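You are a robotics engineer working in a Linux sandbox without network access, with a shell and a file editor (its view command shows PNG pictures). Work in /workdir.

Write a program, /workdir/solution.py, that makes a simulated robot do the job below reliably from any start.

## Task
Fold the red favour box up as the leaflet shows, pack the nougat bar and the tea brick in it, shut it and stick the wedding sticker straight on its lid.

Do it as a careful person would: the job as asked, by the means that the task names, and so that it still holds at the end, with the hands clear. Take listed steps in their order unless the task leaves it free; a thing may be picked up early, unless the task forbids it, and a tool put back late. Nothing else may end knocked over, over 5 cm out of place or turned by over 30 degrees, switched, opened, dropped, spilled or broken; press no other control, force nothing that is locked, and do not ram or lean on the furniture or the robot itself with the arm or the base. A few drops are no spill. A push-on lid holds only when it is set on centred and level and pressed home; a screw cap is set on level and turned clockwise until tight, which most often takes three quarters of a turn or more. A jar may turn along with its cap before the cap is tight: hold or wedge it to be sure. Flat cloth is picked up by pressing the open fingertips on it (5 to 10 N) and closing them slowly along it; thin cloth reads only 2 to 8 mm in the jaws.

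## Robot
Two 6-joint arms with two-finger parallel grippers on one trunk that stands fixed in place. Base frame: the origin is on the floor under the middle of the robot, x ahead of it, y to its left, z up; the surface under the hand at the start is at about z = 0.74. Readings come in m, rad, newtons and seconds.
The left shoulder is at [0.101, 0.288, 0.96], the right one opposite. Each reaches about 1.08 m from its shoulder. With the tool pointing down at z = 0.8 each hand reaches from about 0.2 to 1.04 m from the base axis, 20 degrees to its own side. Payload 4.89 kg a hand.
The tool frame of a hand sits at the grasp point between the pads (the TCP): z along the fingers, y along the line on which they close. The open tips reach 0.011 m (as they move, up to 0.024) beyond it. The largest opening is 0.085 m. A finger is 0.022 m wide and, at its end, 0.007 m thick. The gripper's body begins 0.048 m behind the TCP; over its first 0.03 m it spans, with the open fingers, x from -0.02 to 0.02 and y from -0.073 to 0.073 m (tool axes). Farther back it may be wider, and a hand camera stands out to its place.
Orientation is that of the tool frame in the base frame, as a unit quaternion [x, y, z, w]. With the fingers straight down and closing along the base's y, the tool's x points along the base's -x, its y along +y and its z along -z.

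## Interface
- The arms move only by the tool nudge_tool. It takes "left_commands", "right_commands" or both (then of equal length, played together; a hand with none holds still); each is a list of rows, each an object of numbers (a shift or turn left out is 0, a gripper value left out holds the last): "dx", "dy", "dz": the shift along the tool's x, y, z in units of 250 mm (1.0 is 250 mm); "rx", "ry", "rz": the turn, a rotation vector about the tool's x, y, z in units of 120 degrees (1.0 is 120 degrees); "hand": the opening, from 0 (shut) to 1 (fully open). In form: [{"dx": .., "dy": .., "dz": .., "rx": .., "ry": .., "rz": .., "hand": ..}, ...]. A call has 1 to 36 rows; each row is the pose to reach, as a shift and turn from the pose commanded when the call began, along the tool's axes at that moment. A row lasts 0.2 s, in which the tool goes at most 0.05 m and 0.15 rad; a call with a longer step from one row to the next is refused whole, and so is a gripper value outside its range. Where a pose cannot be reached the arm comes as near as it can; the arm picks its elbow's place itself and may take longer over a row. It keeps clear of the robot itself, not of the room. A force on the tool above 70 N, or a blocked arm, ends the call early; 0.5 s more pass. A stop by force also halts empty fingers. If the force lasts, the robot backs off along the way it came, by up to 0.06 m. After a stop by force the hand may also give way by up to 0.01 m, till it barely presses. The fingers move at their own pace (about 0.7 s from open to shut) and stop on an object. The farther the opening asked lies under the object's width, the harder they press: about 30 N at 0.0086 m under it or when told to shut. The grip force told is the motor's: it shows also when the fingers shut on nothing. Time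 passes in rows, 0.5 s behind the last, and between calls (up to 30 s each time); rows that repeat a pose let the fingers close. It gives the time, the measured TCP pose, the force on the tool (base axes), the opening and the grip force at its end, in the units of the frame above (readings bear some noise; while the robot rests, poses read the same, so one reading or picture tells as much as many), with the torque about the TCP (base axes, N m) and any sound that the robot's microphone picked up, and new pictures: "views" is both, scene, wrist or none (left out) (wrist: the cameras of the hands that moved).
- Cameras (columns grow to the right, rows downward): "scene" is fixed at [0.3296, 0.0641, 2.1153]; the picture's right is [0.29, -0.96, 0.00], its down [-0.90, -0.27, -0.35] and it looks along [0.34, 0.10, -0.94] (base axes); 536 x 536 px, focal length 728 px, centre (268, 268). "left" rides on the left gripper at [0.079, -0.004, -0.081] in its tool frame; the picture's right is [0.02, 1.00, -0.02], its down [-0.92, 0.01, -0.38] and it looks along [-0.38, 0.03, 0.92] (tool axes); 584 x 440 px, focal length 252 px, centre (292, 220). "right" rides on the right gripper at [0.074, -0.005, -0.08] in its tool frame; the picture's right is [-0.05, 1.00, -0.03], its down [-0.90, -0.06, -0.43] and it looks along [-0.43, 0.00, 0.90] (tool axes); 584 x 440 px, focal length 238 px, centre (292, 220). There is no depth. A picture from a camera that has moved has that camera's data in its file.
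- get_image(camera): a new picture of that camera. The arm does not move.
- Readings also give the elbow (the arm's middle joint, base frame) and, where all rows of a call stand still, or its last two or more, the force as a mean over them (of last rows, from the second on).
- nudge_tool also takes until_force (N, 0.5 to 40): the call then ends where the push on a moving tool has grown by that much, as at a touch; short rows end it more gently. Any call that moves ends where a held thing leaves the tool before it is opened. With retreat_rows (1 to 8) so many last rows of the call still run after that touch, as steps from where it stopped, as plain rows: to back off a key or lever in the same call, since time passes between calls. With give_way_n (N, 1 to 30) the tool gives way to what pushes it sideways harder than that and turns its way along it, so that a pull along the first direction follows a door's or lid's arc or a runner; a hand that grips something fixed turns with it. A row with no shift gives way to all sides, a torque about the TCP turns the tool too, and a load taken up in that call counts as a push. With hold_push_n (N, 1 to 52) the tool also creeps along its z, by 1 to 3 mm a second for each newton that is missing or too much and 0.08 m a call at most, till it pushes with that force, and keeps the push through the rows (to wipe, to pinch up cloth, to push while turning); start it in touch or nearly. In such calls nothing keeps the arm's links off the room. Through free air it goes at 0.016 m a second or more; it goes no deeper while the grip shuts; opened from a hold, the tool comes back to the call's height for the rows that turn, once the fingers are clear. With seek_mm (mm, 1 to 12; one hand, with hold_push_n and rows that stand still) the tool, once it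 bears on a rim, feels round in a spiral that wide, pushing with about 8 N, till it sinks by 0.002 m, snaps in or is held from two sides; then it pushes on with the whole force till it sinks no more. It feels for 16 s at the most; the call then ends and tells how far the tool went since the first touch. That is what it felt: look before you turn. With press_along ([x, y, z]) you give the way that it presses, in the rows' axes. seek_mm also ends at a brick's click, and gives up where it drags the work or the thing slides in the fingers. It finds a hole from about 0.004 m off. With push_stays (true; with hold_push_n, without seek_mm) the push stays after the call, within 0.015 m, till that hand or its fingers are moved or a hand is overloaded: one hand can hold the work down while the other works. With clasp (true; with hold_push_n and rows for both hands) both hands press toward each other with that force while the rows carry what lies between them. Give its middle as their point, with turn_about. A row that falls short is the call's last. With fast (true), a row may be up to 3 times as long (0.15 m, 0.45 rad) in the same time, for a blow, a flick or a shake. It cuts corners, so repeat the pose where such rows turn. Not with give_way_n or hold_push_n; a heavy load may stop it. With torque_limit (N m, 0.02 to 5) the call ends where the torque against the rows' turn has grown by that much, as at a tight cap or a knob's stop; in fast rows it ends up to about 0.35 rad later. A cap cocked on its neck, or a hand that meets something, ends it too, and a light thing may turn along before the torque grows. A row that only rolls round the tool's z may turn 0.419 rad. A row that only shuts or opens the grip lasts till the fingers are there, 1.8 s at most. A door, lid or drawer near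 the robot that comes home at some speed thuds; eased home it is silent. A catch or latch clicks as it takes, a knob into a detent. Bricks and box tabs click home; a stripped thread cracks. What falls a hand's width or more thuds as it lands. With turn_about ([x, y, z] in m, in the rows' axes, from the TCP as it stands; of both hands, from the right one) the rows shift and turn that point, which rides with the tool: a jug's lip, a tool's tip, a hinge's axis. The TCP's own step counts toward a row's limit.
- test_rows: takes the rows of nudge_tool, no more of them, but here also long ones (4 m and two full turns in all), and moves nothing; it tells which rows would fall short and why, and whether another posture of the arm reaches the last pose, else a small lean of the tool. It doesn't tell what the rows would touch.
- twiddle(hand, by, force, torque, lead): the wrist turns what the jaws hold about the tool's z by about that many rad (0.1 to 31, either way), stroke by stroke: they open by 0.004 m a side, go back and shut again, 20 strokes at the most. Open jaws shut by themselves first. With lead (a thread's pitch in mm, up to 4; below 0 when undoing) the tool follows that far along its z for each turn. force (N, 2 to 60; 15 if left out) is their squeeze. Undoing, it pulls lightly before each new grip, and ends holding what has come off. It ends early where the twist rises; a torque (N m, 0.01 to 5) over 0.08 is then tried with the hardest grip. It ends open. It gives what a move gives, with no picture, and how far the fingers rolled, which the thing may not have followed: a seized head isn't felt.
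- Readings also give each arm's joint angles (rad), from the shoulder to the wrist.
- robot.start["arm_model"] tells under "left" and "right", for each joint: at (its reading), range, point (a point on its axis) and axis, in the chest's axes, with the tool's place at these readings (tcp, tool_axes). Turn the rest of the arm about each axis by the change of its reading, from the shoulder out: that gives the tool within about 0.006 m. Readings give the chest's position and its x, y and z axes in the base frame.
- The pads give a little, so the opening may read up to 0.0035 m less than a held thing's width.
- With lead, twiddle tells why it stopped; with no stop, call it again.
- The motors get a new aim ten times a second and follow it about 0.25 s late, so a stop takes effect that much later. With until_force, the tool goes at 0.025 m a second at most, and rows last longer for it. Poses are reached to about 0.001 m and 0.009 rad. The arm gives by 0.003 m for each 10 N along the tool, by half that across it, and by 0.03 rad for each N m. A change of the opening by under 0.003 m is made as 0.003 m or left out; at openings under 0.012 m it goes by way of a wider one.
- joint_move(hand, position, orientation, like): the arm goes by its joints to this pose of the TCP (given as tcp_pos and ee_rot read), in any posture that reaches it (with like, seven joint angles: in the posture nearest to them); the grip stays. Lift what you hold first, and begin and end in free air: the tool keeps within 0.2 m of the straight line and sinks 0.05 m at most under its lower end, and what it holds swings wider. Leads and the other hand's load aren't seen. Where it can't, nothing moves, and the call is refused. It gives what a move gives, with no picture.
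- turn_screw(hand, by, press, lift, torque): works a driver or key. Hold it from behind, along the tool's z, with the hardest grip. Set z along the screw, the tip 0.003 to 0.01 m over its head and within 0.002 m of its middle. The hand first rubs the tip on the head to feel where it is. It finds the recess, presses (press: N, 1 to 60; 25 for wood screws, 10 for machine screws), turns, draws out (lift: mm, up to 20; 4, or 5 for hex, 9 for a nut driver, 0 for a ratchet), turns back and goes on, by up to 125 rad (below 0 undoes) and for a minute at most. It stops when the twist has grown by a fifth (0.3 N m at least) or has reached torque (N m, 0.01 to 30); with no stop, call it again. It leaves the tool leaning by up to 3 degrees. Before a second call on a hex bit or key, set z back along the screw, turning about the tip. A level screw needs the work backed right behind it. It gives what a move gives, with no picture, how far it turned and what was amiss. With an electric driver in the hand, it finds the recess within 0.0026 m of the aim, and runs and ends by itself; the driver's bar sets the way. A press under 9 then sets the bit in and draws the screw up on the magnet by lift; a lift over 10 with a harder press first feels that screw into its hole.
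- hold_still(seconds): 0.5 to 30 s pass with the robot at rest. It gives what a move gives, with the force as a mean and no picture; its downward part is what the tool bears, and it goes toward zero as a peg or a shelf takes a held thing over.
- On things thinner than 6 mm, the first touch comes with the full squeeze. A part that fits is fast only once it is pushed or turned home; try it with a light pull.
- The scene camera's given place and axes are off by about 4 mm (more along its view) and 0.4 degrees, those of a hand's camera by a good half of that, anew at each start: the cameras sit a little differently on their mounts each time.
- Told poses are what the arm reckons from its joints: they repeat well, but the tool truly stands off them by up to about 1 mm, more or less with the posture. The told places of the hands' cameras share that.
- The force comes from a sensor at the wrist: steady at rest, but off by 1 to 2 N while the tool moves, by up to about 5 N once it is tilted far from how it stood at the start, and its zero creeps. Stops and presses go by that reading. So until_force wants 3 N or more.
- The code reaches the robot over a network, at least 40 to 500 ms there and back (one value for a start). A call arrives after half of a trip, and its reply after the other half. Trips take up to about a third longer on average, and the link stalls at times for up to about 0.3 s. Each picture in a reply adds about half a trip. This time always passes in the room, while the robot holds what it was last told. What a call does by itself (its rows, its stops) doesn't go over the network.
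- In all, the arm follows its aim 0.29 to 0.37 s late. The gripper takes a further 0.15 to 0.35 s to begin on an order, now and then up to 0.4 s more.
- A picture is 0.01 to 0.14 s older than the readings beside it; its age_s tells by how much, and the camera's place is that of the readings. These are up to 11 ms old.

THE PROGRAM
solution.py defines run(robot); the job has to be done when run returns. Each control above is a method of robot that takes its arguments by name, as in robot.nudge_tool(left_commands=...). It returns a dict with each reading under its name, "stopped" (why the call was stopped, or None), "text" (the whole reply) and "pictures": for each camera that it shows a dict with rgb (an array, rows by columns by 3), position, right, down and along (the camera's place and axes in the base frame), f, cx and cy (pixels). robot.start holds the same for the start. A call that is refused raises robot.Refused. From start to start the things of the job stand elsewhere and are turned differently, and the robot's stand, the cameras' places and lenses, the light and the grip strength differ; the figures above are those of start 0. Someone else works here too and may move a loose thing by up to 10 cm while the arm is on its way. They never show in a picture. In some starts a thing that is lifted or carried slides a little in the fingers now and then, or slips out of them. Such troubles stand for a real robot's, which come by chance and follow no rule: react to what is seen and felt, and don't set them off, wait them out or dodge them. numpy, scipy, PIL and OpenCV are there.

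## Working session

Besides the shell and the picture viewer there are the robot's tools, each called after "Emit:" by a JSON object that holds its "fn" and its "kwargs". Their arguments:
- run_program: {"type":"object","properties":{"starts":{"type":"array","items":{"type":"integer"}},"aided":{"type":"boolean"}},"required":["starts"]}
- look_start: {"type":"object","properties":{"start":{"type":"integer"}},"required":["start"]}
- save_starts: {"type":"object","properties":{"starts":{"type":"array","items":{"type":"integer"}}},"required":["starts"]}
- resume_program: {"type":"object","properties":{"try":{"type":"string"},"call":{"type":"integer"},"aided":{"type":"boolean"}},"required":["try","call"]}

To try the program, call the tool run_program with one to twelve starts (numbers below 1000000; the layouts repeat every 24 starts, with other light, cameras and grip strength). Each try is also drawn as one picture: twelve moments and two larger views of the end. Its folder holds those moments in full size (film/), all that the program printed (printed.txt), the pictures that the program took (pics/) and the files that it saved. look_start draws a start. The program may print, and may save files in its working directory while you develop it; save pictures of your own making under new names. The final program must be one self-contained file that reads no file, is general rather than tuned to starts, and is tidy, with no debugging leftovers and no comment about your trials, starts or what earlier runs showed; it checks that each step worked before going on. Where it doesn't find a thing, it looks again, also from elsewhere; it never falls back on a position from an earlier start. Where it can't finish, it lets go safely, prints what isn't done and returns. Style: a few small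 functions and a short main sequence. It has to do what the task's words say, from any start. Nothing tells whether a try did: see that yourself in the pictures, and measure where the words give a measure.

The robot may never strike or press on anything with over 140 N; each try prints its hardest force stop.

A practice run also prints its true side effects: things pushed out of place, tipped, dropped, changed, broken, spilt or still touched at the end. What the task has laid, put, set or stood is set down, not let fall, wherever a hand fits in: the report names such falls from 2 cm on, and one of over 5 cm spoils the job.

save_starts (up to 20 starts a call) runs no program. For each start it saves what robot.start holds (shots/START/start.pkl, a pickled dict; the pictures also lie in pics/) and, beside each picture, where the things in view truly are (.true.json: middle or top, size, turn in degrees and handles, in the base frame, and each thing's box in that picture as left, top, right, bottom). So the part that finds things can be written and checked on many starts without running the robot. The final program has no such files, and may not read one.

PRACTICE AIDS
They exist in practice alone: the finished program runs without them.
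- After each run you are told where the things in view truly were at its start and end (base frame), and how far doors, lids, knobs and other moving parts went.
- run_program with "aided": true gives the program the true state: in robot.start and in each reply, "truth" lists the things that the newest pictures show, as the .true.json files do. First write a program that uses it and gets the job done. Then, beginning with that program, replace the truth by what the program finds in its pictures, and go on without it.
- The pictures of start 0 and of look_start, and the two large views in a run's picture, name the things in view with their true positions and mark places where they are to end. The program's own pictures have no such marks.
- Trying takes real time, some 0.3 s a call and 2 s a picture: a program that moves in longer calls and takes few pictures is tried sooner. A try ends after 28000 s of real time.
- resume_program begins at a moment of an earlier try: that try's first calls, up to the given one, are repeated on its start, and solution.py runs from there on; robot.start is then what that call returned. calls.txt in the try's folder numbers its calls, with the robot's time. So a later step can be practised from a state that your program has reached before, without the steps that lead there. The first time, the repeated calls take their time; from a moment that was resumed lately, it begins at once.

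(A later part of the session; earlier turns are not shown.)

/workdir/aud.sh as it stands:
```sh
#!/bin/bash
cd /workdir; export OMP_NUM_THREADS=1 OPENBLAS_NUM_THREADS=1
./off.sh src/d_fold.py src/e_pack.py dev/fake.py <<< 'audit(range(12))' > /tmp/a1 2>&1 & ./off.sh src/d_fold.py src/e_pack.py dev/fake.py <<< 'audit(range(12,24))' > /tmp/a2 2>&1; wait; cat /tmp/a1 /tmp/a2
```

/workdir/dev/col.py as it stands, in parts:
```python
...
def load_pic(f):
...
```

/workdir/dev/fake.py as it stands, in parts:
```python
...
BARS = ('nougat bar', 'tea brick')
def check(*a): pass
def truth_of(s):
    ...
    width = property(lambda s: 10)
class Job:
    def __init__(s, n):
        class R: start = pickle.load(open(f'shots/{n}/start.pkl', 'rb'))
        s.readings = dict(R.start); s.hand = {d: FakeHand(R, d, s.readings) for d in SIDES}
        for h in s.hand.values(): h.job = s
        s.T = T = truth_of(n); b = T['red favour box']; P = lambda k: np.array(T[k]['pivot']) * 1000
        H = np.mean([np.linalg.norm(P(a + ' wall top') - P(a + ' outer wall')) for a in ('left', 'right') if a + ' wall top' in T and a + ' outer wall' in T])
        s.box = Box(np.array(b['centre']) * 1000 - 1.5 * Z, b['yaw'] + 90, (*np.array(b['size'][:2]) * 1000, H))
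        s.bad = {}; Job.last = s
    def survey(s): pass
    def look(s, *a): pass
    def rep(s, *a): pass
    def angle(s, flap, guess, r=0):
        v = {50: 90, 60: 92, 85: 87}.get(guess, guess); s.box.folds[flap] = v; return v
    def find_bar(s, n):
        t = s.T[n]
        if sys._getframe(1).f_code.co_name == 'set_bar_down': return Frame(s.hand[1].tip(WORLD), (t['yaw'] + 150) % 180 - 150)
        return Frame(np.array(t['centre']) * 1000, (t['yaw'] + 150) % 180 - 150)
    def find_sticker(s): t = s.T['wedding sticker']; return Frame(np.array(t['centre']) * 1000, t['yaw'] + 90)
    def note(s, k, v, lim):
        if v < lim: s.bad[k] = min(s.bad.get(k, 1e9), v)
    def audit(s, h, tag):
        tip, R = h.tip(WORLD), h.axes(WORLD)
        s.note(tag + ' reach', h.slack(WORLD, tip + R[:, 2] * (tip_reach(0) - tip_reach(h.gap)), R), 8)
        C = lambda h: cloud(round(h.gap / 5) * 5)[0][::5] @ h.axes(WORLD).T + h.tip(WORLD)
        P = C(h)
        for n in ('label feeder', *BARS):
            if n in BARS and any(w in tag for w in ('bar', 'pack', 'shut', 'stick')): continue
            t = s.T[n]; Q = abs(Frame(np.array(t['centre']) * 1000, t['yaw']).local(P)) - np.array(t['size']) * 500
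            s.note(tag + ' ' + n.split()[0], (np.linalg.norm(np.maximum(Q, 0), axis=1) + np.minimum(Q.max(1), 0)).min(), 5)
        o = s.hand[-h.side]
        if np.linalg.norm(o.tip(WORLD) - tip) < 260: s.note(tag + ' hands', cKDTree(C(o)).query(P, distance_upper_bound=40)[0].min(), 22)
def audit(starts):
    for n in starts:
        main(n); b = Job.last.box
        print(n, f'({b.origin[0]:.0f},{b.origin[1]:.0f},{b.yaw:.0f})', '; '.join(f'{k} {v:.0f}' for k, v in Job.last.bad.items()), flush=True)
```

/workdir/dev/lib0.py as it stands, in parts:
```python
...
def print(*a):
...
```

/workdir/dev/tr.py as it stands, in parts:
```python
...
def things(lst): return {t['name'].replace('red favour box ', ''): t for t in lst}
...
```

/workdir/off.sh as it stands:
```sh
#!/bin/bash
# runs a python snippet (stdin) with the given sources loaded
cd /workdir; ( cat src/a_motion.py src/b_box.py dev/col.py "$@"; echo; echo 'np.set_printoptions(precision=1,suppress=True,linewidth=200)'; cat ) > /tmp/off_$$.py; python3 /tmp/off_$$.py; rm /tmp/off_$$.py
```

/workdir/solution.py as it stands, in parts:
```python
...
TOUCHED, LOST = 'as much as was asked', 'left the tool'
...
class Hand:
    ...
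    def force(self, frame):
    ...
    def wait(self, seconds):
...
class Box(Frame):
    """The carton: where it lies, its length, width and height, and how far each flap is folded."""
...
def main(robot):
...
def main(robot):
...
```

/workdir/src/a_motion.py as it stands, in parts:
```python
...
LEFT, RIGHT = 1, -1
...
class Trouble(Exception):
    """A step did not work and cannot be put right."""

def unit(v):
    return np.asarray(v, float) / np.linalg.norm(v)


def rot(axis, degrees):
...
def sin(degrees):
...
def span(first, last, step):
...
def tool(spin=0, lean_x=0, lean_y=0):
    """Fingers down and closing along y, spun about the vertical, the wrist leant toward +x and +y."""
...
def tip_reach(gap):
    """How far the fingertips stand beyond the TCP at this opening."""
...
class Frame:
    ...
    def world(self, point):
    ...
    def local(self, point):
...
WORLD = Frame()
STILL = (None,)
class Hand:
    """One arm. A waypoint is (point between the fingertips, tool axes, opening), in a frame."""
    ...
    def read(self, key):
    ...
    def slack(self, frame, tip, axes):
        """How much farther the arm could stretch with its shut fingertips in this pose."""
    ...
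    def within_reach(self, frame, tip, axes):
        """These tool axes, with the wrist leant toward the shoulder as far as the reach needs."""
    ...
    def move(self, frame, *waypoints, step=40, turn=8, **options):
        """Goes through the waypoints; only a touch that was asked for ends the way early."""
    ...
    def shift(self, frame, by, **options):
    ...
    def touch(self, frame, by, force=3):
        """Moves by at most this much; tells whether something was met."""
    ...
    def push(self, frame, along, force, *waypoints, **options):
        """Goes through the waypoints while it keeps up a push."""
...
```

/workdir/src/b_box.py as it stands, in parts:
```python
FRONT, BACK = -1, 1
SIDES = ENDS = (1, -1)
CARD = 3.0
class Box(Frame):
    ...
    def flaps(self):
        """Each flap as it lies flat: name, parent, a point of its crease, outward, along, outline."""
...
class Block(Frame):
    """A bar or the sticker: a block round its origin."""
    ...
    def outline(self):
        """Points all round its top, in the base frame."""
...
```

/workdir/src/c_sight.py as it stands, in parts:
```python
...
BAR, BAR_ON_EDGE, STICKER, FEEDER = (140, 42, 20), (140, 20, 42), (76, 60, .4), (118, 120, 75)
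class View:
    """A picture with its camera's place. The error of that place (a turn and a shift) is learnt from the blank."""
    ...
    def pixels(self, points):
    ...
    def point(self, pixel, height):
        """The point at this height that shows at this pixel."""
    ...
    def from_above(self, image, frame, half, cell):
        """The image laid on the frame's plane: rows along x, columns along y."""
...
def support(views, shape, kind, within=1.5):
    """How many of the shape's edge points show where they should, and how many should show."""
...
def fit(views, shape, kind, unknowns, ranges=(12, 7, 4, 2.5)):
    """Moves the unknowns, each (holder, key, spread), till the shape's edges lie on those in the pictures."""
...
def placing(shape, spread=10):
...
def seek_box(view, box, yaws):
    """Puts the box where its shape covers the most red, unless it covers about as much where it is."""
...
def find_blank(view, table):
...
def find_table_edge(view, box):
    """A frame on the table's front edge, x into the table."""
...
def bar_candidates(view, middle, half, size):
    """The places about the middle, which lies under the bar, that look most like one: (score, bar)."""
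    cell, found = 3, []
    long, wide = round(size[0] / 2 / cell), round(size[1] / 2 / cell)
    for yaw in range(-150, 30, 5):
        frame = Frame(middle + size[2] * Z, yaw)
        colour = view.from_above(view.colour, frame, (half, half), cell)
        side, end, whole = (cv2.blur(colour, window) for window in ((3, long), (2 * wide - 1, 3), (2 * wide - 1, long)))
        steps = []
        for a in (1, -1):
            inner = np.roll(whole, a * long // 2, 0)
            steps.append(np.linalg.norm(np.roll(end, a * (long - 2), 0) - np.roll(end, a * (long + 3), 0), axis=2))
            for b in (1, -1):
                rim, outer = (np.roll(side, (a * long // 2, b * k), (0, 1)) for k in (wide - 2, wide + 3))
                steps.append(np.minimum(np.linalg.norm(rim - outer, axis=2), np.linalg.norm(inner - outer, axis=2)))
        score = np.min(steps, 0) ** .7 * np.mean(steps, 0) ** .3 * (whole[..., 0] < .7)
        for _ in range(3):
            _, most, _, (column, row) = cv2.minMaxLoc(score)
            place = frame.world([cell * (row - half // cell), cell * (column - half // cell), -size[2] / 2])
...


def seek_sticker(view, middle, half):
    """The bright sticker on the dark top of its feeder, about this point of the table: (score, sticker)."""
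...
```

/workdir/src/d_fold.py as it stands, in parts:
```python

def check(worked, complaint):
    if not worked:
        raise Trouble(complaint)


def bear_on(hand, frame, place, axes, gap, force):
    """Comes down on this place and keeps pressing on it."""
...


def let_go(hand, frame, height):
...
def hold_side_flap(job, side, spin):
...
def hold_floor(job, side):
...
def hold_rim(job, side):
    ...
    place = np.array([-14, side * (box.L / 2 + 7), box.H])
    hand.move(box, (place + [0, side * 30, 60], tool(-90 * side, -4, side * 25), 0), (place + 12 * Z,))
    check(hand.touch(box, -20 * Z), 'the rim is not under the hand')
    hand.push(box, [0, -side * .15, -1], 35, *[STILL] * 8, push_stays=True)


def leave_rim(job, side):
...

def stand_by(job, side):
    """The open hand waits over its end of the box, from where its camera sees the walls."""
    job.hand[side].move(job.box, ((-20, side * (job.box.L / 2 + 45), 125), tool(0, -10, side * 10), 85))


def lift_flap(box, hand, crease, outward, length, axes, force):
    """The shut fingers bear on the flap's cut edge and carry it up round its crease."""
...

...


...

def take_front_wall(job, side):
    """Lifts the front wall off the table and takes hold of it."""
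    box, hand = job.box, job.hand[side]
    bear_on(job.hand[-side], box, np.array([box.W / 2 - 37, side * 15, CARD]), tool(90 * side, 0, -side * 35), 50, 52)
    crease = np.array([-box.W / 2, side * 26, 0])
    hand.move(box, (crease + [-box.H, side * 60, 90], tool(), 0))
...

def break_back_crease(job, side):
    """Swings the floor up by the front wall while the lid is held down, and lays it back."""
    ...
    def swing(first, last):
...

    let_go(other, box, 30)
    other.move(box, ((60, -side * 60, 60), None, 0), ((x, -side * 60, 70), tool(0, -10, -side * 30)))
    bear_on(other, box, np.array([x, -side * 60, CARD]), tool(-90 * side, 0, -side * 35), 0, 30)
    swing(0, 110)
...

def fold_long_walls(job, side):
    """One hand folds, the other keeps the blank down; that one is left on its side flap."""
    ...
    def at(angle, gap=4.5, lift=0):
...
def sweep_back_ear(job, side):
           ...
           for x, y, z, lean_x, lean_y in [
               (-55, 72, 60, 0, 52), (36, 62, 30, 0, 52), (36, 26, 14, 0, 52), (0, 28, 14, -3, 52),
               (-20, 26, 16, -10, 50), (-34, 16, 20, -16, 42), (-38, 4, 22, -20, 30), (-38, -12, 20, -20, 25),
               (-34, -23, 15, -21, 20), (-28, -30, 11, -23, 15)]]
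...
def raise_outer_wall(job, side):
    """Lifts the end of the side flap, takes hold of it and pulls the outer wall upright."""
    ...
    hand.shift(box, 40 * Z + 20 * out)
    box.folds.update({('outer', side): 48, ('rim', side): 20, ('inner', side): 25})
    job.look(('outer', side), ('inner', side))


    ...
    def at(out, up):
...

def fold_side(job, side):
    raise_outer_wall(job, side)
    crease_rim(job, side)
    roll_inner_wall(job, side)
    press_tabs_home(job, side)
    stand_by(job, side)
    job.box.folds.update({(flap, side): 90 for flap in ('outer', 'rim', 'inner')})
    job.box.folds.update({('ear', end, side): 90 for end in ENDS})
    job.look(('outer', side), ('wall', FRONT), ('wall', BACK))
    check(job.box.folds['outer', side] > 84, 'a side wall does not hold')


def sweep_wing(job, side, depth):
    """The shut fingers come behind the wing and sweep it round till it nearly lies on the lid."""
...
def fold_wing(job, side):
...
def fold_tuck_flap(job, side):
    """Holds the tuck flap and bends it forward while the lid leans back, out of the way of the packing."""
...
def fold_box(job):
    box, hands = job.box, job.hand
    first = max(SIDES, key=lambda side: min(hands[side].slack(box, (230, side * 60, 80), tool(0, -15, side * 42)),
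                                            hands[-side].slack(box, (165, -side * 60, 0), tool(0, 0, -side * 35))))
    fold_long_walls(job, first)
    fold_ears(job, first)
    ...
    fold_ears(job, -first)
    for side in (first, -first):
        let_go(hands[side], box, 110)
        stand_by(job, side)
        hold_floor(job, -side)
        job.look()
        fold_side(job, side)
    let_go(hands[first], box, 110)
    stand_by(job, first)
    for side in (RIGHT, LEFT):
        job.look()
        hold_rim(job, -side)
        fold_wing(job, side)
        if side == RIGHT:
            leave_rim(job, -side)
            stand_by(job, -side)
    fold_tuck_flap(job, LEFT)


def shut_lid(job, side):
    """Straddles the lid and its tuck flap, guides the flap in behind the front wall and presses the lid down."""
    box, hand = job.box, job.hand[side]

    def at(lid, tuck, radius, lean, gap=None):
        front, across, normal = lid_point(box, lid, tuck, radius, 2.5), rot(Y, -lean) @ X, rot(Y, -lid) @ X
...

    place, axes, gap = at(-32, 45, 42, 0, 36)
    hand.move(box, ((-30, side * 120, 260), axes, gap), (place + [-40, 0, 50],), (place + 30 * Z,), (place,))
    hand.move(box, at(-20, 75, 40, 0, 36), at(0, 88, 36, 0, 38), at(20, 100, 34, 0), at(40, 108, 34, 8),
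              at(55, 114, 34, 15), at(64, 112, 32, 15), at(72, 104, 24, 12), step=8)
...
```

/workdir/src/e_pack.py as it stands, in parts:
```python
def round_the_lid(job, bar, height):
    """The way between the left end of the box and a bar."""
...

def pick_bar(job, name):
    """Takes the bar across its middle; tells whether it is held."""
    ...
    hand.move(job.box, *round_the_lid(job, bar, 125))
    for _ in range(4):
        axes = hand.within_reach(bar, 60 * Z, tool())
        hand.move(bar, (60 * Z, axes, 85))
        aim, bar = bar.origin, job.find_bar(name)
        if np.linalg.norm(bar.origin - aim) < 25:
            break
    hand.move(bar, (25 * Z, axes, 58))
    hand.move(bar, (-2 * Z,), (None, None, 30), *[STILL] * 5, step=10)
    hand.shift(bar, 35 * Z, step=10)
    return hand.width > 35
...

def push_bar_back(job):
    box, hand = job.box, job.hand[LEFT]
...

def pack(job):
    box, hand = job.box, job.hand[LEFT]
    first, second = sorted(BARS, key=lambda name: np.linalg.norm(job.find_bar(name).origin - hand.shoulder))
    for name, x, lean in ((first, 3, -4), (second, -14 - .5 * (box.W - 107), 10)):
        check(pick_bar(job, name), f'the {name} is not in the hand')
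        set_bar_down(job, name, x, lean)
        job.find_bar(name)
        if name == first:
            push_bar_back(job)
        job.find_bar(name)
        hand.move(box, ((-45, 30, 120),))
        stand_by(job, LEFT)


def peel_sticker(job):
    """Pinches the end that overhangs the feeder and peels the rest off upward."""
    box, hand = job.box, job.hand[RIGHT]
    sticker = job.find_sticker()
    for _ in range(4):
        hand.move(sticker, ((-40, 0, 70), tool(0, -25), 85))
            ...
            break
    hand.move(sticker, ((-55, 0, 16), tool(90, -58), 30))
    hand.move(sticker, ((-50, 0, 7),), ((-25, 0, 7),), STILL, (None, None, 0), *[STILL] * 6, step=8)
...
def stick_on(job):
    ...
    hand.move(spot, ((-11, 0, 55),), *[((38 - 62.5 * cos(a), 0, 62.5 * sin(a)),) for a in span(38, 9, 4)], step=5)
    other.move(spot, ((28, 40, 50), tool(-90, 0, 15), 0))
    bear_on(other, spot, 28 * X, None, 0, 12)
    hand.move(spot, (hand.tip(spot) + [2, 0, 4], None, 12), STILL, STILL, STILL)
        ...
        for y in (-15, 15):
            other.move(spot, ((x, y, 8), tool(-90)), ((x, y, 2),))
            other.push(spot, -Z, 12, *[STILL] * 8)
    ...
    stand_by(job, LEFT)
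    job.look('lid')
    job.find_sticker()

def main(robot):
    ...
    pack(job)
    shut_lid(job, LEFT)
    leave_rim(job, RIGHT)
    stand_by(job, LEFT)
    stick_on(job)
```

```bash
cd /workdir && python3 - <<'E'
s=open('src/c_sight.py').read()
s=s.replace("""        steps = []
        for a in (1, -1):""","""        steps, reddest = [], 0
        for a in (1, -1):""")
s=s.replace("""np.linalg.norm(inner - outer, axis=2)))
        score = np.min(steps, 0) ** .7 * np.mean(steps, 0) ** .3 * (whole[..., 0] < .7)""","""np.linalg.norm(inner - outer, axis=2)))
                reddest = np.maximum(reddest, rim[..., 0])
        score = np.min(steps, 0) ** .7 * np.mean(steps, 0) ** .3 * (reddest < .75)""")
s+='''

class Job:
    """The robot's hands, and what its cameras have found."""

    def __init__(self, robot):
        self.robot, readings = robot, dict(robot.start)
        self.hand = {side: Hand(robot, side, readings) for side in SIDES}
        self.errors = {camera: np.zeros(6) for camera in ('scene', 'left', 'right')}
        self.box = self.edge = None

    def view(self, camera):
        picture = self.robot.get_image(camera=camera)['pictures'][camera]
        return View(picture, self.errors[camera], self.hand.values())

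    def outlooks(self, side):
        """The scene as it shows now; then, with that hand elsewhere, the scene and what the hand sees."""
        yield self.view('scene')
        hand, back = self.hand[side], (self.hand[side].tip(WORLD), self.hand[side].axes(WORLD))
        for x, y in ((420, 480), (700, 480), (720, 250)):
            hand.move(WORLD, ((*back[0][:2], 1030),), ((x, side * y, 1030), tool(0, -15), 85), STILL)
            views = self.view('scene'), self.view(hand.name)
            hand.move(WORLD, ((*back[0][:2], 1030), back[1]), back)
            yield from views

    def find(self, what, side, seek):
        for view in self.outlooks(side):
            found = seek(view)
            if found:
                return found
        raise Trouble(f'{what} is not to be seen')

    def survey(self):
        """Finds the blank, feels the table's height, and learns the blank's size and the cameras' errors."""
        for side, hand in self.hand.items():
            hand.move(WORLD, ((400, side * 400, 960), tool(), 85))
        self.box = box = self.find('the box', LEFT, lambda view: find_blank(view, 740))
        views = [self.view('scene')]
        for side, hand in self.hand.items():
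            for pose in (((0, side * 130, 150), tool(0, -10)), ((10, side * 90, 90), tool(-90 * side, -15))):
                hand.move(box, pose, STILL, STILL)
                views.append(self.view(hand.name))
            hand.move(box, ((-60, side * 200, 130), tool(0, -5)))
        hand = max(self.hand.values(), key=lambda hand: hand.slack(box, Z, tool()))
        hand.move(box, (70 * Z, tool(), 0), (25 * Z,))
        check(hand.touch(box, -45 * Z, 4), 'the table is not under the hand')
        hand.push(box, -Z, 4, *[STILL] * 4, push_stays=True)
        box.origin = views[0].point(views[0].pixels(box.origin), hand.tip(WORLD)[2] - CARD)
        hand.move(box, (60 * Z,), ((-60, hand.side * 200, 130),))
        cameras = [(error, k, (.4, .4, .4, 4, 4, 8)[k] * (1 if name == 'scene' else .6))
                   for name, error in self.errors.items() for k in range(6)]
        fit(views, box, red_edge, placing(box, 30) + [(vars(box), key, 8) for key in 'LWH'] + cameras, (30, 20, 12, 7, 4, 2.5))
        self.edge = find_table_edge(views[0], box)

    def look(self, *flaps, swing=0):
        """Finds how the box now lies and how these flaps stand; the first may be off by up to swing."""
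        box, views = self.box, [self.view(camera) for camera in self.errors]
        seek_box(views[0], box, box.yaw + np.arange(-40, 41, 8))
        if swing:
            fit(views, box, red_edge, placing(box, 6), (10, 5))

            def shows(angle):
                box.folds[flaps[0]] = angle
                seen, due = support(views, box, red_edge)
                return seen - .3 * due

            box.folds[flaps[0]] = max(box.folds[flaps[0]] + span(-swing, swing, 4), key=shows)
        folds = [(box.folds, flap, 10 if flap in flaps else 1.5) for flap in box.folds]
        fit(views, box, red_edge, placing(box, 6) + folds, (4, 2.5) if swing else (12, 7, 4, 2.5))

    def angle(self, flap, about, swing=35):
        self.box.folds[flap] = about
        self.look(flap, swing=swing)
        return self.box.folds[flap]

    def loose_bars(self, count):
        """So many bars on the table, the pink one first."""
        def seek(view):
            bars = []
            for size in (BAR, BAR_ON_EDGE):
                bars += [bar for score, bar in bar_candidates(view, self.edge.world([250, 200, 0]), 540, size)
                         if score > .15 and 0 < self.edge.local(bar.origin)[0] < 500 and not self.in_box(bar)
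                         and all(np.linalg.norm(bar.origin - other.origin) > 40 for other in bars)]
                if len(bars) >= count:
                    return sorted(bars[:count], key=lambda bar: -view.from_above(view.redness, bar, (50, 9), 3).mean())

        return self.find('a bar', LEFT, seek)

    def in_box(self, bar):
        return (abs(self.box.local(bar.origin))[:2] < (self.box.W / 2, self.box.L / 2)).all()

    def bar_near(self, bar):
        """The bar as the left hand sees it from close by, or None if it is no longer there."""
        view = self.view('left')
        for score, near in bar_candidates(view, bar.origin - bar.size[2] / 2 * Z, 150, bar.size):
            if score > .1 and np.linalg.norm(near.origin - bar.origin) < 30:
                fit([view], near, any_edge, placing(near), (6, 4, 2.5))
                return near

    def sticker(self):
        def seek(view):
            score, sticker = seek_sticker(view, self.edge.world([250, -250, 0]), 480)
            return score > .55 and sticker

        return self.find('the sticker', RIGHT, seek)

    def sticker_near(self, sticker):
        view = self.view('right')
        score, near = seek_sticker(view, sticker.origin - FEEDER[2] * Z, 160)
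        if score > .5:
            fit([view], near, white_edge, placing(near), (8, 4, 2))
            return near
'''
open('src/c_sight.py','w').write(s)

s=open('src/a_motion.py').read()
s=s.replace('''def unit(v):''','''def check(worked, complaint):
    if not worked:
        raise Trouble(complaint)


def unit(v):''')
open('src/a_motion.py','w').write(s)

s=open('src/d_fold.py').read()
s=s[:s.index('def check(')]+s[s.index('def bear_on'):]
s=s.replace('''def break_back_crease(''','''def reach_lacking(job, spot, first):
    """By how much the farthest moves of the folding would fall short with the blank at this spot."""
    L, W, H = job.box.L, job.box.W, job.box.H
    poses = [(-first, (W / 2 + H + 38, -first * 110, 95), tool(0, 0, -first * 35)),
             (first, (W / 2 + .8 * (H + W) + 20, first * (L / 2 + 15), 125), tool(0, -15, first * 42)),
             (LEFT, (W / 2 + 15, 25, 220), tool())]
    poses += [(side, (W / 2 + 32, side * (L / 2 + 65), 70), tool(0, 0, side * 52)) for side in SIDES]
    return sum(max(25 - job.hand[side].slack(spot, tip, axes), 0) for side, tip, axes in poses)


def crowding(spot, things, areas):
    """How far the things come into these areas (near x, far x, half width) about the spot."""
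    x, y, _ = spot.local([thing.outline() for thing in things]).T
    depths = [np.minimum(np.minimum(x - near, far - x), wide - abs(y)) for near, far, wide in areas]
    return np.maximum(np.max(depths, axis=(0, 1)), 0).sum()


def best_spot(job):
    """Where the blank lies well on the table, in reach of both hands and clear of the other things."""
    box, edge, (L, W, H) = job.box, job.edge, (job.box.L, job.box.W, job.box.H)
    sticker, bars = job.sticker(), job.loose_bars(2)
    feeder = Block(sticker.world(40 * X), sticker.yaw, np.add(FEEDER, 10 * X))
    blank = [(-W / 2, W / 2, L / 2 + 2 * H + 8), (-W / 2 - 20, 1.5 * W + H - 20, L / 2 + 47), (0, 1.5 * W + 2 * H - 9, L / 2 - 16)]
    fingers = [(-30, 30, L / 2 + 2 * H + 45), (0, W / 2 + 55, L / 2 + 80)] + [(a - 10, b + 10, c + 10) for a, b, c in blank]
    hands = [(-70, 70, L / 2 + 2 * H + 80), (0, W / 2 + 100, L / 2 + 190), (0, W / 2 + H + 80, 200), (0, 2 * (W + H) - 40, L / 2 + 30)]
    corners = [(-W / 2 + back, side * y, 0) for side in SIDES for back, y in ((0, L / 2), (30, L / 2 + 2 * H))]
    depth, across, _ = edge.local(box.origin)

    def cost(spot):
        halfway = Frame((spot.origin + box.origin) / 2, (spot.yaw + box.yaw) / 2)
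        return (3 * max(32 - edge.local(spot.world(corners))[:, 0].min(), 0) + crowding(spot, [feeder], hands)
                + crowding(spot, bars, fingers) + crowding(halfway, [feeder, *bars], blank)
                + .03 * np.linalg.norm(spot.origin - box.origin) + .05 * abs(spot.yaw - box.yaw))

    spots = [Frame(edge.world([x, across + y, 0]), edge.yaw + turn) for x in span(depth + 10, W / 2 + 28, 12)
             for y in span(-240, 240, 15) for turn in span(-24, 24, 3)]
    best = (np.inf,)
    for least, spot in sorted(zip(map(cost, spots), spots), key=lambda entry: entry[0]):
        if least >= best[0]:
            break
        for first in SIDES:
            holding = max(-job.hand[-first].slack(box, W / 4 * X, tool(0, 0, -first * 35)), 0)
            best = min(best, (least + reach_lacking(job, spot, first) + holding, spot, first), key=lambda entry: entry[0])
    return best[1:]


def slide_blank(job, side, spot):
    """Draws the blank to the spot by its front wall."""
    box, hand, other = job.box, job.hand[side], job.hand[-side]
    let_go(other, box, 110)
    other.move(spot, ((0, -side * 200, 130), tool(0, -10, -side * 20), 0))
    tip, axes = hand.tip(box), hand.axes(box)
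    hand.shift(box, 3 * Z)
    hand.move(spot, (tip + 3 * Z, axes), (tip,), step=10, turn=2.5)
    box.origin, box.yaw = spot.origin, spot.yaw
    box.folds['wall', FRONT] = 90
    job.look(('wall', FRONT))


def break_back_crease(''')
s=s.replace('''    let_go(other, box, 30)
    other.move(box, ((60, -side * 60, 60), None, 0), ((x, -side * 60, 70), tool(0, -10, -side * 30)))
''','''    other.move(box, ((x - 50, -side * 90, 110), tool(0, -10, -side * 30), 0), ((x, -side * 60, 80), tool(-90 * side, -5, -side * 35)))
''')
s=s.replace('''def fold_long_walls(job, side):''','''def fold_long_walls(job, side, spot):''')
s=s.replace('''    take_front_wall(job, side)
''','''    take_front_wall(job, side)
    slide_blank(job, side, spot)
''')
s=s.replace('''    first = max(SIDES, key=lambda side: min(hands[side].slack(box, (230, side * 60, 80), tool(0, -15, side * 42)),
                                            hands[-side].slack(box, (165, -side * 60, 0), tool(0, 0, -side * 35))))
    fold_long_walls(job, first)''','''    spot, first = best_spot(job)
    fold_long_walls(job, first, spot)''')
s=s.replace('''    bear_on(job.hand[-side], box, np.array([box.W / 2 - 37, side * 15, CARD]), tool(90 * side, 0, -side * 35), 50, 52)
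''','''    other, place = job.hand[-side], np.array([box.W / 2 - 37, side * 15, CARD])
    bear_on(other, box, place, other.within_reach(box, place, tool(90 * side, 0, -side * 35)), 50, 52)
    job.look()
''')
s=s.replace('''def fold_side(job, side):
    raise_outer_wall(job, side)
''','''def fold_side(job, side):
    let_go(job.hand[side], job.box, 110)
    stand_by(job, side)
    hold_floor(job, -side)
    job.look()
    raise_outer_wall(job, side)
    let_go(job.hand[-side], job.box, 110)
    if ('outer', -side) in job.box.folds:
        hold_rim(job, -side)
    else:
        hold_side_flap(job, -side, 90 * side)
    job.look(('outer', side), ('inner', side))
''')
s=s.replace('''('inner', side): 25})
    job.look(('outer', side), ('inner', side))
''','''('inner', side): 25})
''')
s=s.replace('''    for side in (first, -first):
        let_go(hands[side], box, 110)
        stand_by(job, side)
        hold_floor(job, -side)
        job.look()
        fold_side(job, side)
    let_go(hands[first], box, 110)
    stand_by(job, first)
    for side in (RIGHT, LEFT):
        job.look()
        hold_rim(job, -side)
        fold_wing(job, side)
        if side == RIGHT:
            leave_rim(job, -side)
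            stand_by(job, -side)
    fold_tuck_flap(job, LEFT)
''','''    fold_side(job, first)
    fold_side(job, -first)
    fold_wing(job, -first)
    change_hands(job, -first)
    fold_wing(job, first)
    if first == RIGHT:
        change_hands(job, RIGHT)
    fold_tuck_flap(job, LEFT)
''')
s=s.replace('''def lift_flap(''','''def change_hands(job, side):
    """This hand takes over holding the box by its rim."""
    leave_rim(job, -side)
    stand_by(job, -side)
    job.look()
    hold_rim(job, side)


def lift_flap(''')
s=s.replace('''tool(-90 * side, -4, side * 25), 0), (place + 12 * Z,))''','''tool(-90 * side, 0, side * 25), 44), (place + 12 * Z,))''')
s=s.replace("[0, -side * .15, -1], 35,","[0, -side * .15, -1], 45,")
s=s.replace('''    stand_by(job, side)
    for end, fold in''','''    stand_by(job, side)
    job.box.folds.update({('ear', end, side): -12 for end in ENDS})
    for end, fold in''')
s=s.replace('''(-55, 72, 60, 0, 52), (36, 62, 30, 0, 52), (36, 26, 14, 0, 52), (0, 28, 14, -3, 52),
               (-20, 26, 16, -10, 50)''','''(-30, 72, 75, 0, 48), (32, 62, 42, 0, 48), (32, 26, 15, 0, 50), (0, 28, 15, -3, 50),
               (-20, 26, 16, -10, 49)''')
s=s.replace('''    place, axes, gap = at(-32, 45, 42, 0, 36)
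    hand.move(box, ((-30, side * 120, 260), axes, gap), (place + [-40, 0, 50],), (place + 30 * Z,), (place,))
    hand.move(box, at(-20, 75, 40, 0, 36), at(0, 88, 36, 0, 38),''','''    place, axes, gap = at(-32, 45, 42, 15, 44)
    hand.move(box, ((-30, side * 120, 260), axes, gap), (place + [-40, 0, 50],), (place + 30 * Z,), (place,))
    hand.move(box, at(-20, 75, 40, 12, 40), at(0, 88, 36, 0, 38),''')
open('src/d_fold.py','w').write(s)

s=open('src/e_pack.py').read()
s=s[:s.index('def pick_bar')]+'''def pick_bar(job, count):
    """Takes one of so many loose bars across its middle; gives the hand's lean along it, or None."""
    box, hand = job.box, job.hand[LEFT]
    bar = job.loose_bars(count)[0]
    way = round_the_lid(job, bar, 125)
    hand.move(box, *way)
    hand.move(bar, (70 * Z, hand.within_reach(bar, 0 * Z, tool()), 85), (45 * Z,), STILL)
    bar = job.bar_near(bar)
    if not bar:
        return hand.move(box, *way[::-1])
    axes, depth = hand.within_reach(bar, 0 * Z, tool()), bar.size[2] / 2 - 12
    hand.move(bar, ((depth + 27) * Z, axes, bar.size[1] + 18))
    hand.move(bar, (depth * Z,), (None, None, bar.size[1] - 12), *[STILL] * 5, step=10)
    hand.shift(bar, 35 * Z, step=10)
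    return np.degrees(np.arcsin(axes[0, 2]))


def set_bar_down(job, pitch, x, lean):
    box, hand = job.box, job.hand[LEFT]
    axes = rot(Y, lean) @ tool(-90, 0, pitch)
    near, far = round_the_lid(job, Frame(hand.tip(WORLD)), 45)
    hand.move(box, far, (*near, tool(-90, 0, pitch)), step=20)
    job.rep('carried', 'l', [1])
    hand.move(box, ((-35, box.L / 2 + 110, box.H + 35),), ((-35, 0, box.H + 35), axes), step=20)
    job.rep('over', 'l', [1])
    along = 0
    hand.move(box, ((-10, -along, box.H + 10),), ((x, -along, 38),), step=10)
    hand.touch(box, -30 * Z, 4)
    job.rep('down', 'sl', [1])
    hand.move(box, (hand.tip(box) + Z, None, 47), *[STILL] * 4)
    hand.move(box, ((x + 25 * sin(lean), -along, 45),), ((-25, 0, box.H + 25),), step=10)
    job.rep('laid', 'sl', [1])


'''+s[s.index('def push_bar_back'):s.index('def pack(')]+'''def pack(job):
    box, hand = job.box, job.hand[LEFT]
    for count, x, lean in ((2, 3, -4), (1, -14 - .5 * (box.W - 107), 10)):
        for _ in range(4):
            pitch = pick_bar(job, count)
            if pitch is not None:
                break
        check(hand.width > 35, 'the bar is not in the hand')
        set_bar_down(job, pitch, x, lean)
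        if count == 2:
            push_bar_back(job)
            job.rep('pushed', 'sl', [1])
        hand.move(box, ((-45, 30, 120),))
        stand_by(job, LEFT)
    job.look('lid', 'tuck')


'''+s[s.index('def peel_sticker'):]
s=s.replace(s[s.index("    sticker = job.find_sticker()\n    for _"):s.index("    hand.move(sticker, ((-55, 0, 16)")],'''    for _ in range(4):
        sticker = job.sticker()
        hand.move(sticker, ((-50, 0, 70), tool(45, -25), 85), ((-10, 0, 50), tool(90, -25)), STILL)
        sticker = job.sticker_near(sticker)
        if sticker:
            break
        stand_by(job, RIGHT)
    check(sticker, 'the sticker is not to be seen')
''')
s=s.replace("    job.find_sticker()\n","")
s=s.replace('''    leave_rim(job, RIGHT)
    stand_by(job, LEFT)
''','''    leave_rim(job, RIGHT)
    stand_by(job, LEFT)
    job.hand[RIGHT].move(job.box, ((-150, -230, 150), tool(0, -25), 85))
''')
open('src/e_pack.py','w').write(s)

s=open('dev/fake.py').read()
s=s[:s.index('    def find_bar')]+'''    def loose_bars(s, count): return [Block(np.array(t['centre']) * 1000, (t['yaw'] + 150) % 180 - 150, BAR) for t in map(s.T.get, BARS)][-count:]
    def bar_near(s, b): return b
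    def sticker_near(s, b): return b
    def sticker(s): t = s.T['wedding sticker']; return Frame(np.array(t['centre']) * 1000, t['yaw'] + 90)
'''+s[s.index('    def note'):]
s=s.replace("s.bad = {};","s.edge = find_table_edge(View(load_pic(f'shots/{n}/pics/000_scene.png'), np.zeros(6)), s.box); s.o = f'({s.box.origin[0]:.0f},{s.box.origin[1]:.0f},{s.box.yaw:.0f})'; s.bad = {};")
s=s.replace("print(n, f'(","print(n, Job.last.o, f'(")
s=s.replace("[0].min(), 22)","[0].min(), 8)")
s=s.replace("    def look(s, *a): pass","""    def look(s, *a):
        b = s.box; L, W, H = b.L, b.W, b.H
        if sys._getframe(1).f_code.co_name == 'slide_blank':
            s.note('bars', -crowding(b, s.loose_bars(2), [(-W / 2, W / 2, L / 2 + 2 * H + 8), (-W / 2 - 20, 1.5 * W + H - 20, L / 2 + 47), (0, 1.5 * W + 2 * H - 9, L / 2 - 16)]), 0)
            s.note('edge', s.edge.local(b.world([(-W / 2 + k, d * y, 0) for d in SIDES for k, y in ((0, L / 2), (30, L / 2 + 2 * H))]))[:, 0].min(), 28)""")
open('dev/fake.py','w').write(s)
E
sed -i 's#./off.sh src/d_fold.py#./off.sh src/c_sight.py src/d_fold.py#g' aud.sh; time ./aud.sh
```

```text
0 (713,193,-1) (711,193,-5) slide_blank/r hands 3
1 (739,-200,6) (733,-136,-3) slide_blank/l hands 3; bars -7; raise_outer_wall/l tea -10; pick_bar/l reach 5; shut_lid/l reach -21; stick_on/l reach 1
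2 (723,-143,-9) (727,-83,-8) slide_blank/l hands 1; pick_bar/l reach 6
3 (701,154,-2) (687,197,0) slide_blank/r hands 1
4 (708,-110,-8) (707,-80,2) slide_blank/r hands 3
5 (770,246,18) (747,240,-10) slide_blank/l hands 1; swing/r reach -38; raise_back_wall/r reach 3
6 (763,-91,-27) (746,-149,1) slide_blank/l hands 1; fold_tuck_flap/l reach 8; pick_bar/l reach 5; push_bar_back/l reach 4; shut_lid/l reach -39; stick_on/l reach -20
7 (735,-68,-7) (712,-50,-5) slide_blank/r hands 6
8 (718,135,4) (719,120,4) slide_blank/r hands 2; sweep_back_ear/l tea 3
9 (740,-143,-7) (707,-75,-8) slide_blank/r hands 7; raise_outer_wall/l tea 4; pick_bar/l reach 5
10 (727,-5,-18) (728,-5,-10) slide_blank/l hands 3; pick_bar/l reach 7
11 (747,-36,19) (723,39,7) slide_blank/r hands 2; bars -6; pick_bar/l reach 7
12 (751,62,27) (727,60,-4) slide_blank/r hands 5; break_back_crease/r label 2
13 (739,126,23) (725,124,5) slide_blank/r hands 1; sweep_back_ear/l nougat 2
14 (761,-74,13) (711,-39,-3) slide_blank/r hands 1; pick_bar/l reach 6
15 (763,123,6) (751,106,1) slide_blank/r hands 6; sweep_back_ear/l nougat 3
16 (708,178,1) (698,222,2) slide_blank/r hands 2
17 (728,-194,-39) (697,-127,-8) slide_blank/r hands 5; bars -14; raise_back_wall/l reach 6; raise_outer_wall/l nougat -10; pick_bar/l reach 5; shut_lid/l reach 1
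18 (739,118,-8) (731,104,-8) slide_blank/r hands 4; sweep_back_ear/l nougat 3; pick_bar/l reach 4
19 (718,87,16) (702,99,8) slide_blank/r hands 3
20 (735,100,-12) (734,100,-13) slide_blank/l hands 2; pick_bar/l reach 5
21 (763,-1,-31) (711,-3,-15) slide_blank/l hands 3; pick_bar/l reach 4
22 (730,-22,-11) (733,-37,-1) slide_blank/r hands 4; pick_bar/l reach 3
23 (755,-2,-20) (749,30,-8) slide_blank/l hands 2; bars -5; sweep_back_ear/r label 5; pick_bar/l reach 3
real	0m48.150s
user	1m34.618s
sys	0m0.267s
```

```bash
cd /workdir && python3 - <<'E'
s=open('src/d_fold.py').read()
s=s.replace("""             (LEFT, (W / 2 + 15, 25, 220), tool())]""","""             (first, (.85 * W, first * 26, W + H - 25), tool(0, 0, first * 15)), (LEFT, (-20, 0, 90), tool(0, 10))]""")
s=s.replace("sum(max(25 - job","sum(2 * max(15 - job")
s=s.replace("""+ crowding(spot, [feeder], hands)
                + crowding(spot, bars, fingers) +""","""+ 2 * crowding(spot, [feeder], hands)
                + 3 * crowding(spot, bars, fingers) +""")
s=s.replace("fingers = [(-30, 30, L / 2 + 2 * H + 45)","fingers = [(-25, 25, L / 2 + H + 105)")
s=s.replace("""    let_go(other, box, 110)
    other.move(spot, ((0, -side * 200, 130), tool(0, -10, -side * 20), 0))
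""","""    let_go(other, box, 30)
    other.move(box, ((40, -side * 70, 70), None, 0))
    other.move(spot, ((0, -side * 240, 130), tool(0, -10, -side * 20)))
""")
s=s.replace("""    if first == RIGHT:
        change_hands(job, RIGHT)
    fold_tuck_flap(job, LEFT)
""","""    change_hands(job, -nearer_hand(job))
    fold_tuck_flap(job, nearer_hand(job))
""")
s=s.replace('''    """This hand takes over holding the box by its rim."""
    leave_rim(job, -side)
    stand_by(job, -side)
    job.look()
    hold_rim(job, side)
''','''    """This hand takes over holding the box by its rim, unless it holds it already."""
    if job.hand[side].tip(job.box)[2] > job.box.H + 20:
        leave_rim(job, -side)
        stand_by(job, -side)
        job.look()
        hold_rim(job, side)


def nearer_hand(job):
    return max(SIDES, key=lambda side: job.hand[side].slack(job.box, 130 * X, tool()) + 20 * side)
''')
s=s.replace('''def shut_lid(job, side):
    """Straddles the lid and its tuck flap, guides the flap in behind the front wall and presses the lid down."""
    box, hand = job.box, job.hand[side]
''','''def shut_lid(job, side):
    """Straddles the lid and its tuck flap, guides the flap in behind the front wall and presses the lid down."""
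    box, hand = job.box, job.hand[side]
    change_hands(job, -side)
''')
s=s.replace('''    job.look('lid')
    check(box.folds['lid'] > 86''','''    leave_rim(job, -side)
    stand_by(job, -side)
    stand_by(job, side)
    job.look('lid')
    check(box.folds['lid'] > 86''')
open('src/d_fold.py','w').write(s)
s=open('src/e_pack.py').read()
s=s.replace('''    shut_lid(job, LEFT)
    leave_rim(job, RIGHT)
    stand_by(job, LEFT)
''','''    shut_lid(job, nearer_hand(job))
''')
s=s.replace('''    for count, x, lean in''','''    change_hands(job, RIGHT)
    for count, x, lean in''')
s=s.replace("tool(-90, 0, 15), 0))\n    bear_on","other.within_reach(spot, 28 * X, tool(-90, 0, 15)), 0))\n    bear_on")
s=s.replace("((x, y, 8), tool(-90))","((x, y, 8), other.within_reach(spot, (x, y, 0), tool(-90)))")
open('src/e_pack.py','w').write(s)
s=open('dev/fake.py').read()
s=s.replace("tip_reach(h.gap)), R), 8)","tip_reach(h.gap)), R), 2)")
open('dev/fake.py','w').write(s)
E
./aud.sh
```

```text
0 (713,193,-1) (711,193,-5) 
1 (739,-200,6) (722,-180,-3) raise_outer_wall/r label 4; set_bar_down/l reach -5
2 (723,-143,-9) (727,-83,-8) 
3 (701,154,-2) (687,197,0) 
4 (708,-110,-8) (708,-110,-1) 
5 (770,246,18) (693,180,-1) edge 26
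6 (763,-91,-27) (739,-133,-5) break_back_crease/l reach -2
7 (735,-68,-7) (733,-68,-5) 
8 (718,135,4) (719,120,4) sweep_back_ear/l tea 3
9 (740,-143,-7) (737,-97,-5) 
10 (727,-5,-18) (728,-5,-10) 
11 (747,-36,19) (734,9,-11) sweep_back_ear/r label -9
12 (751,62,27) (727,60,-4) break_back_crease/r label 2
13 (739,126,23) (725,124,5) sweep_back_ear/l nougat 2
14 (761,-74,13) (711,-39,-3) 
15 (763,123,6) (753,92,4) sweep_back_ear/l nougat 3
16 (708,178,1) (698,222,2) 
17 (728,-194,-39) (699,-173,-5) slide_blank/l reach -24
18 (739,118,-8) (731,104,-8) sweep_back_ear/l nougat 3
19 (718,87,16) (702,99,8) 
20 (735,100,-12) (734,100,-13) 
21 (763,-1,-31) (722,-6,-15) 
22 (730,-22,-11) (740,-37,-4) 
23 (755,-2,-20) (741,48,-11) bars -4; edge 23; sweep_back_ear/l tea 3
```

```bash
cd /workdir && df -h . | tail -1 && python3 - <<'E'
s=open('src/d_fold.py').read()
s=s.replace("other.move(box, ((40, -side * 70, 70), None, 0))","aside = (40, -side * 70, 70)\n    other.move(box, (aside, other.within_reach(box, aside, other.axes(box)), 0))")
open('src/d_fold.py','w').write(s)
E
cat > dev/spy.py <<'E'


import pickle, sys, copy, time
np.set_printoptions(precision=1, suppress=True, linewidth=200)
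def log(*a, to='log.txt'):
    with open(to, 'a') as f: f.write(' '.join(map(str, a)) + '\n')
NAMES = {'front wall': ('wall', -1), 'back wall': ('wall', 1), 'lid': 'lid', 'tuck flap': 'tuck'}
SHORT = {('wall', -1): 'F', ('wall', 1): 'B', 'lid': 'lid', 'tuck': 'tuck'}
for _n, _s in (('left', 1), ('right', -1)):
    for _k, _f, _a in (('front ear', ('ear', -1), 'fe'), ('back ear', ('ear', 1), 'be'), ('outer wall', ('outer',), 'o'), ('wall top', ('rim',), 't'), ('inner wall', ('inner',), 'i'), ('lid wing', ('wing',), 'w')):
        NAMES[f'{_n} {_k}'] = (*_f, _s); SHORT[(*_f, _s)] = _n[0].upper() + _a
def caller(skip=()):
    f = sys._getframe(2)
    while f.f_code.co_name in ('f', 'nudge', 'move', 'shift', 'touch', 'push', 'press', 'grip', 'wait', 'view', 'look', 'angle', '<listcomp>', *skip): f = f.f_back
    return f'{f.f_code.co_name}:{f.f_lineno}'
class Spy:
    def __init__(s, robot):
        s.r = robot; s.start = robot.start; s.Refused = robot.Refused; s.n = 0; s.T = {}; s.note(robot.start); s.job = None
    def note(s, o):
        for k in o.get('truth') or []: s.T[k['name'].replace('red favour box ', '')] = dict(k, n=s.n)
    def __getattr__(s, name):
        def f(**kw):
            s.n += 1
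            o = getattr(s.r, name)(**kw)
            if o.get('pictures'): s.note(o); s.pic = list(o['pictures'].values())[0]
            st = o.get('stopped') or ''; who = caller()
            if st and TOUCHED not in st and (LOST not in st or 'bar' in who or 'stick' in who): log(f'  #{s.n} {who} stopped:', st[:110])
            for l in o.get('text', '').split('\n'):
                if any(w in l.lower() for w in ('heard', 'short', 'crack')): log(f'  #{s.n} {who}', l[:160])
            if name == 'nudge_tool' and s.job.box:
                h = s.job.hand[1 if 'left_commands' in kw else -1]; h.readings.update(o); B = s.job.box
                log(f'#{s.n} {who}', "%s:%.0f,%.0f,%.1f f%.0f,%.0f,%.0f g%.1f" % (h.name[0], *h.tip(B), *h.force(B), h.width), 'T' * (TOUCHED in st) + 'L' * (LOST in st), to='trace.txt')
            return o
        return f
PlainJob = Job
class Job(PlainJob):
    FIX = True
    def __init__(s, robot):
        super().__init__(Spy(robot)); s.robot.job = s; s.kept = []; s.was = {}; s.trueH = None
    def view(s, camera):
        v = super().view(camera); p = s.robot.pic
        s.kept.append(dict({k: p[k] for k in p if k != 'rgb'}, camera=camera, png=cv2.imencode('.png', p['rgb'])[1], hidden=cv2.imencode('.png', v.hidden)[1]))
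        return v
    def state(s): return copy.deepcopy(dict(box=vars(s.box) if s.box else None, errors=s.errors, edge=vars(s.edge) if s.edge else None, n=s.robot.n))
    def restore(s, path):
        d = pickle.load(open(path, 'rb'))['after']; s.box = Box(Z, 0, Z); vars(s.box).update(d['box']); s.errors = d['errors']; s.edge = Frame(**d['edge']); s.robot.n = d['n']
        s.hand[1].wait(.5)
        for h in s.hand.values(): h.gap = h.width if h.width > 4 else 0
    def fresh(s, n0): return {k: v for k, v in s.robot.T.items() if v['n'] > n0}
    def record(s, name, fn, *args, **kw):
        s.kept = []; before = s.state(); out = None
        try: out = fn(*args, **kw)
        finally:
            T = s.fresh(before['n'])
            pickle.dump(dict(before=before, after=s.state(), args=[vars(a) if isinstance(a, Frame) else a for a in args], kw=kw, pics=s.kept, T=T, allT=s.robot.T,
                             hands={d: (h.tip(WORLD), h.axes(WORLD), h.width) for d, h in s.hand.items()}), open(f'{s.robot.n:04d}_{name}.pkl', 'wb'))
        return out, T
    def true_pose(s, T):
        b = T['red favour box']; yaw = (b['yaw'] + 180) % 180 - 90
        if 'left outer wall' in T and 'right outer wall' in T:
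            d = np.subtract(T['left outer wall']['pivot'], T['right outer wall']['pivot']); yaw = np.degrees(np.arctan2(-d[0], d[1]))
        return np.array(b['centre']) * 1000 - 1.5 * Z, yaw, b['tilt']
    def changes(s, T, flaps=()):
        now = {NAMES[k]: v['now'] for k, v in T.items() if k in NAMES}
        out = [f'{SHORT[k]}={v:.0f}' for k, v in now.items() if k not in flaps and abs(v - s.was.get(k, 0)) > 4]
        s.was.update({k: v for k, v in now.items() if k in flaps or abs(v - s.was.get(k, 0)) > 4})
        return now, ' '.join(sorted(out))
    def survey(s):
        _, T = s.record('survey', super().survey); B = s.box
        if T:
            o, yaw, _ = s.true_pose(T); P = lambda k: np.array(T[k]['pivot']) * 1000
            H = np.mean([np.linalg.norm(P(a + ' wall top') - P(a + ' outer wall')) for a in ('left', 'right') if a + ' wall top' in T and a + ' outer wall' in T])
            log('survey err', B.origin - o, f'{B.yaw - yaw:.1f}', 'LWH', np.array([B.L, B.W, B.H]), np.array([B.L, B.W, B.H]) - [*np.array(T['red favour box']['size'][:2]) * 1000, H])
        else: log('survey', B.origin, f'{B.yaw:.1f}', np.array([B.L, B.W, B.H]))
    def look(s, *flaps, **kw):
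        B = s.box; was = Frame(B.origin, B.yaw)
        out, T = s.record('look', super().look, *flaps, **kw); now, ch = s.changes(T, flaps); t = []
        d = was.local(B.origin)
        if np.hypot(*d[:2]) > 2.5 or abs(B.yaw - was.yaw) > 1.2: t.append('mv %.0f,%.0f/%.0f' % (*d[:2], B.yaw - was.yaw))
        if 'red favour box' in T:
            o, yaw, tilt = s.true_pose(T); e = -B.local(o); bad = np.hypot(*e[:2]) > 3 or abs(B.yaw - yaw) > 1.6
            if np.hypot(*e[:2]) > 1.5 or abs(B.yaw - yaw) > .9: t.append('err %.1f,%.1f/%.1f' % (*e[:2], B.yaw - yaw) + '!!' * int(bad))
            if tilt or e[2] < -1.6: t.append(f'tilt{tilt}/z{-e[2]:.0f}')
            if bad and s.FIX: B.origin[:2], B.yaw = o[:2], yaw
        for k in flaps:
            bad = k in now and abs(B.folds[k] - now[k]) > 7
            t.append(f'{SHORT[k]}={B.folds[k]:.0f}' + (f'({now[k]:.0f})' if k in now else '') + '!!' * int(bad))
            if bad and s.FIX: B.folds[k] = now[k]
        if t or ch: log(f'#{s.robot.n}', caller().split(':')[0], *t, '|' * bool(ch), ch)
        return out
    def rep(s, tag, cams='', hands=()):
        n0 = s.robot.n; B = s.box
        if s.robot.T: s.record('rep', lambda tag: [s.view({'s': 'scene', 'l': 'left', 'r': 'right'}[c]) for c in cams], tag)
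        T = s.fresh(n0); t = []
        if 'red favour box' in T:
            o, yaw, tilt = s.true_pose(T); e = B.local(o)
            if np.linalg.norm(e) > 2.5 or abs(yaw - B.yaw) > 1.2: t.append('box %.0f,%.0f,%.0f/%.0f/%d' % (*e, yaw - B.yaw, tilt))
        for k in ('nougat bar', 'tea brick', 'wedding sticker'):
            if k in T and np.linalg.norm(np.array(T[k]['centre']) * 1000 - s.hand[hands[0]].tip(WORLD)) < 110 and tag not in ('pressed', 'shut', 'held'):
                t.append('%s %.0f,%.0f,%.0f/%.0f/%d' % (k[0], *B.local(np.array(T[k]['centre']) * 1000), (T[k]['yaw'] - B.yaw) % 180 - 90, T[k]['tilt']))
        log(f' #{s.robot.n}', tag, *["%.0f,%.0f,%.0f f%.0f,%.0f,%.0f g%.0f" % (*h.tip(B), *h.force(B), h.width) for h in (s.hand[d] for d in hands)], *t, s.changes(T)[1])
    def compare(s, what, found, T, names, add=0):
        for f in found:
            c = [(np.linalg.norm(np.array(T[k]['centre']) * 1000 - f.origin), k) for k in names if k in T] if f else []
            if not c: log(f'#{s.robot.n}', what, f and f.origin.round()); continue
            k = min(c)[1]; e = -f.local(np.array(T[k]['centre']) * 1000); a = (f.yaw - T[k]['yaw'] - add + 90) % 180 - 90
            if 'near' in what or np.linalg.norm(e) > 9 or abs(a) > 7: log(f'#{s.robot.n}', what, k[:3], 'err', e, f'{a:.1f}')
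    def loose_bars(s, *a):
        out, T = s.record('bars', super().loose_bars, *a); s.compare('bars', out, T, ('nougat bar', 'tea brick')); return out
    def bar_near(s, *a):
        out, T = s.record('barnear', super().bar_near, *a); s.compare('bar near', [out], T, ('nougat bar', 'tea brick')); return out
    def sticker(s):
        out, T = s.record('sticker', super().sticker); s.compare('sticker', [out], T, ('wedding sticker',), 90); return out
    def sticker_near(s, *a):
        out, T = s.record('stnear', super().sticker_near, *a); s.compare('sticker near', [out], T, ('wedding sticker',), 90); return out
def run(robot):
    t0 = time.time()
    try:
        main(robot); log('DONE', round(time.time() - t0))
    except Exception as e:
        import traceback
        log('EXC', repr(e), [f'{f.name}:{f.lineno}' for f in traceback.extract_tb(e.__traceback__)][2:])
E
cat > mkd.sh <<'E'
#!/bin/bash
# development build: the sources plus the spy
cd /workdir; cat src/[a-e]_*.py dev/spy.py "$@" > solution.py; python3 -m py_compile solution.py
E
chmod +x mkd.sh; ./mkd.sh
```

```text
/dev/vda        252G  2.0G   80G   3% /
```

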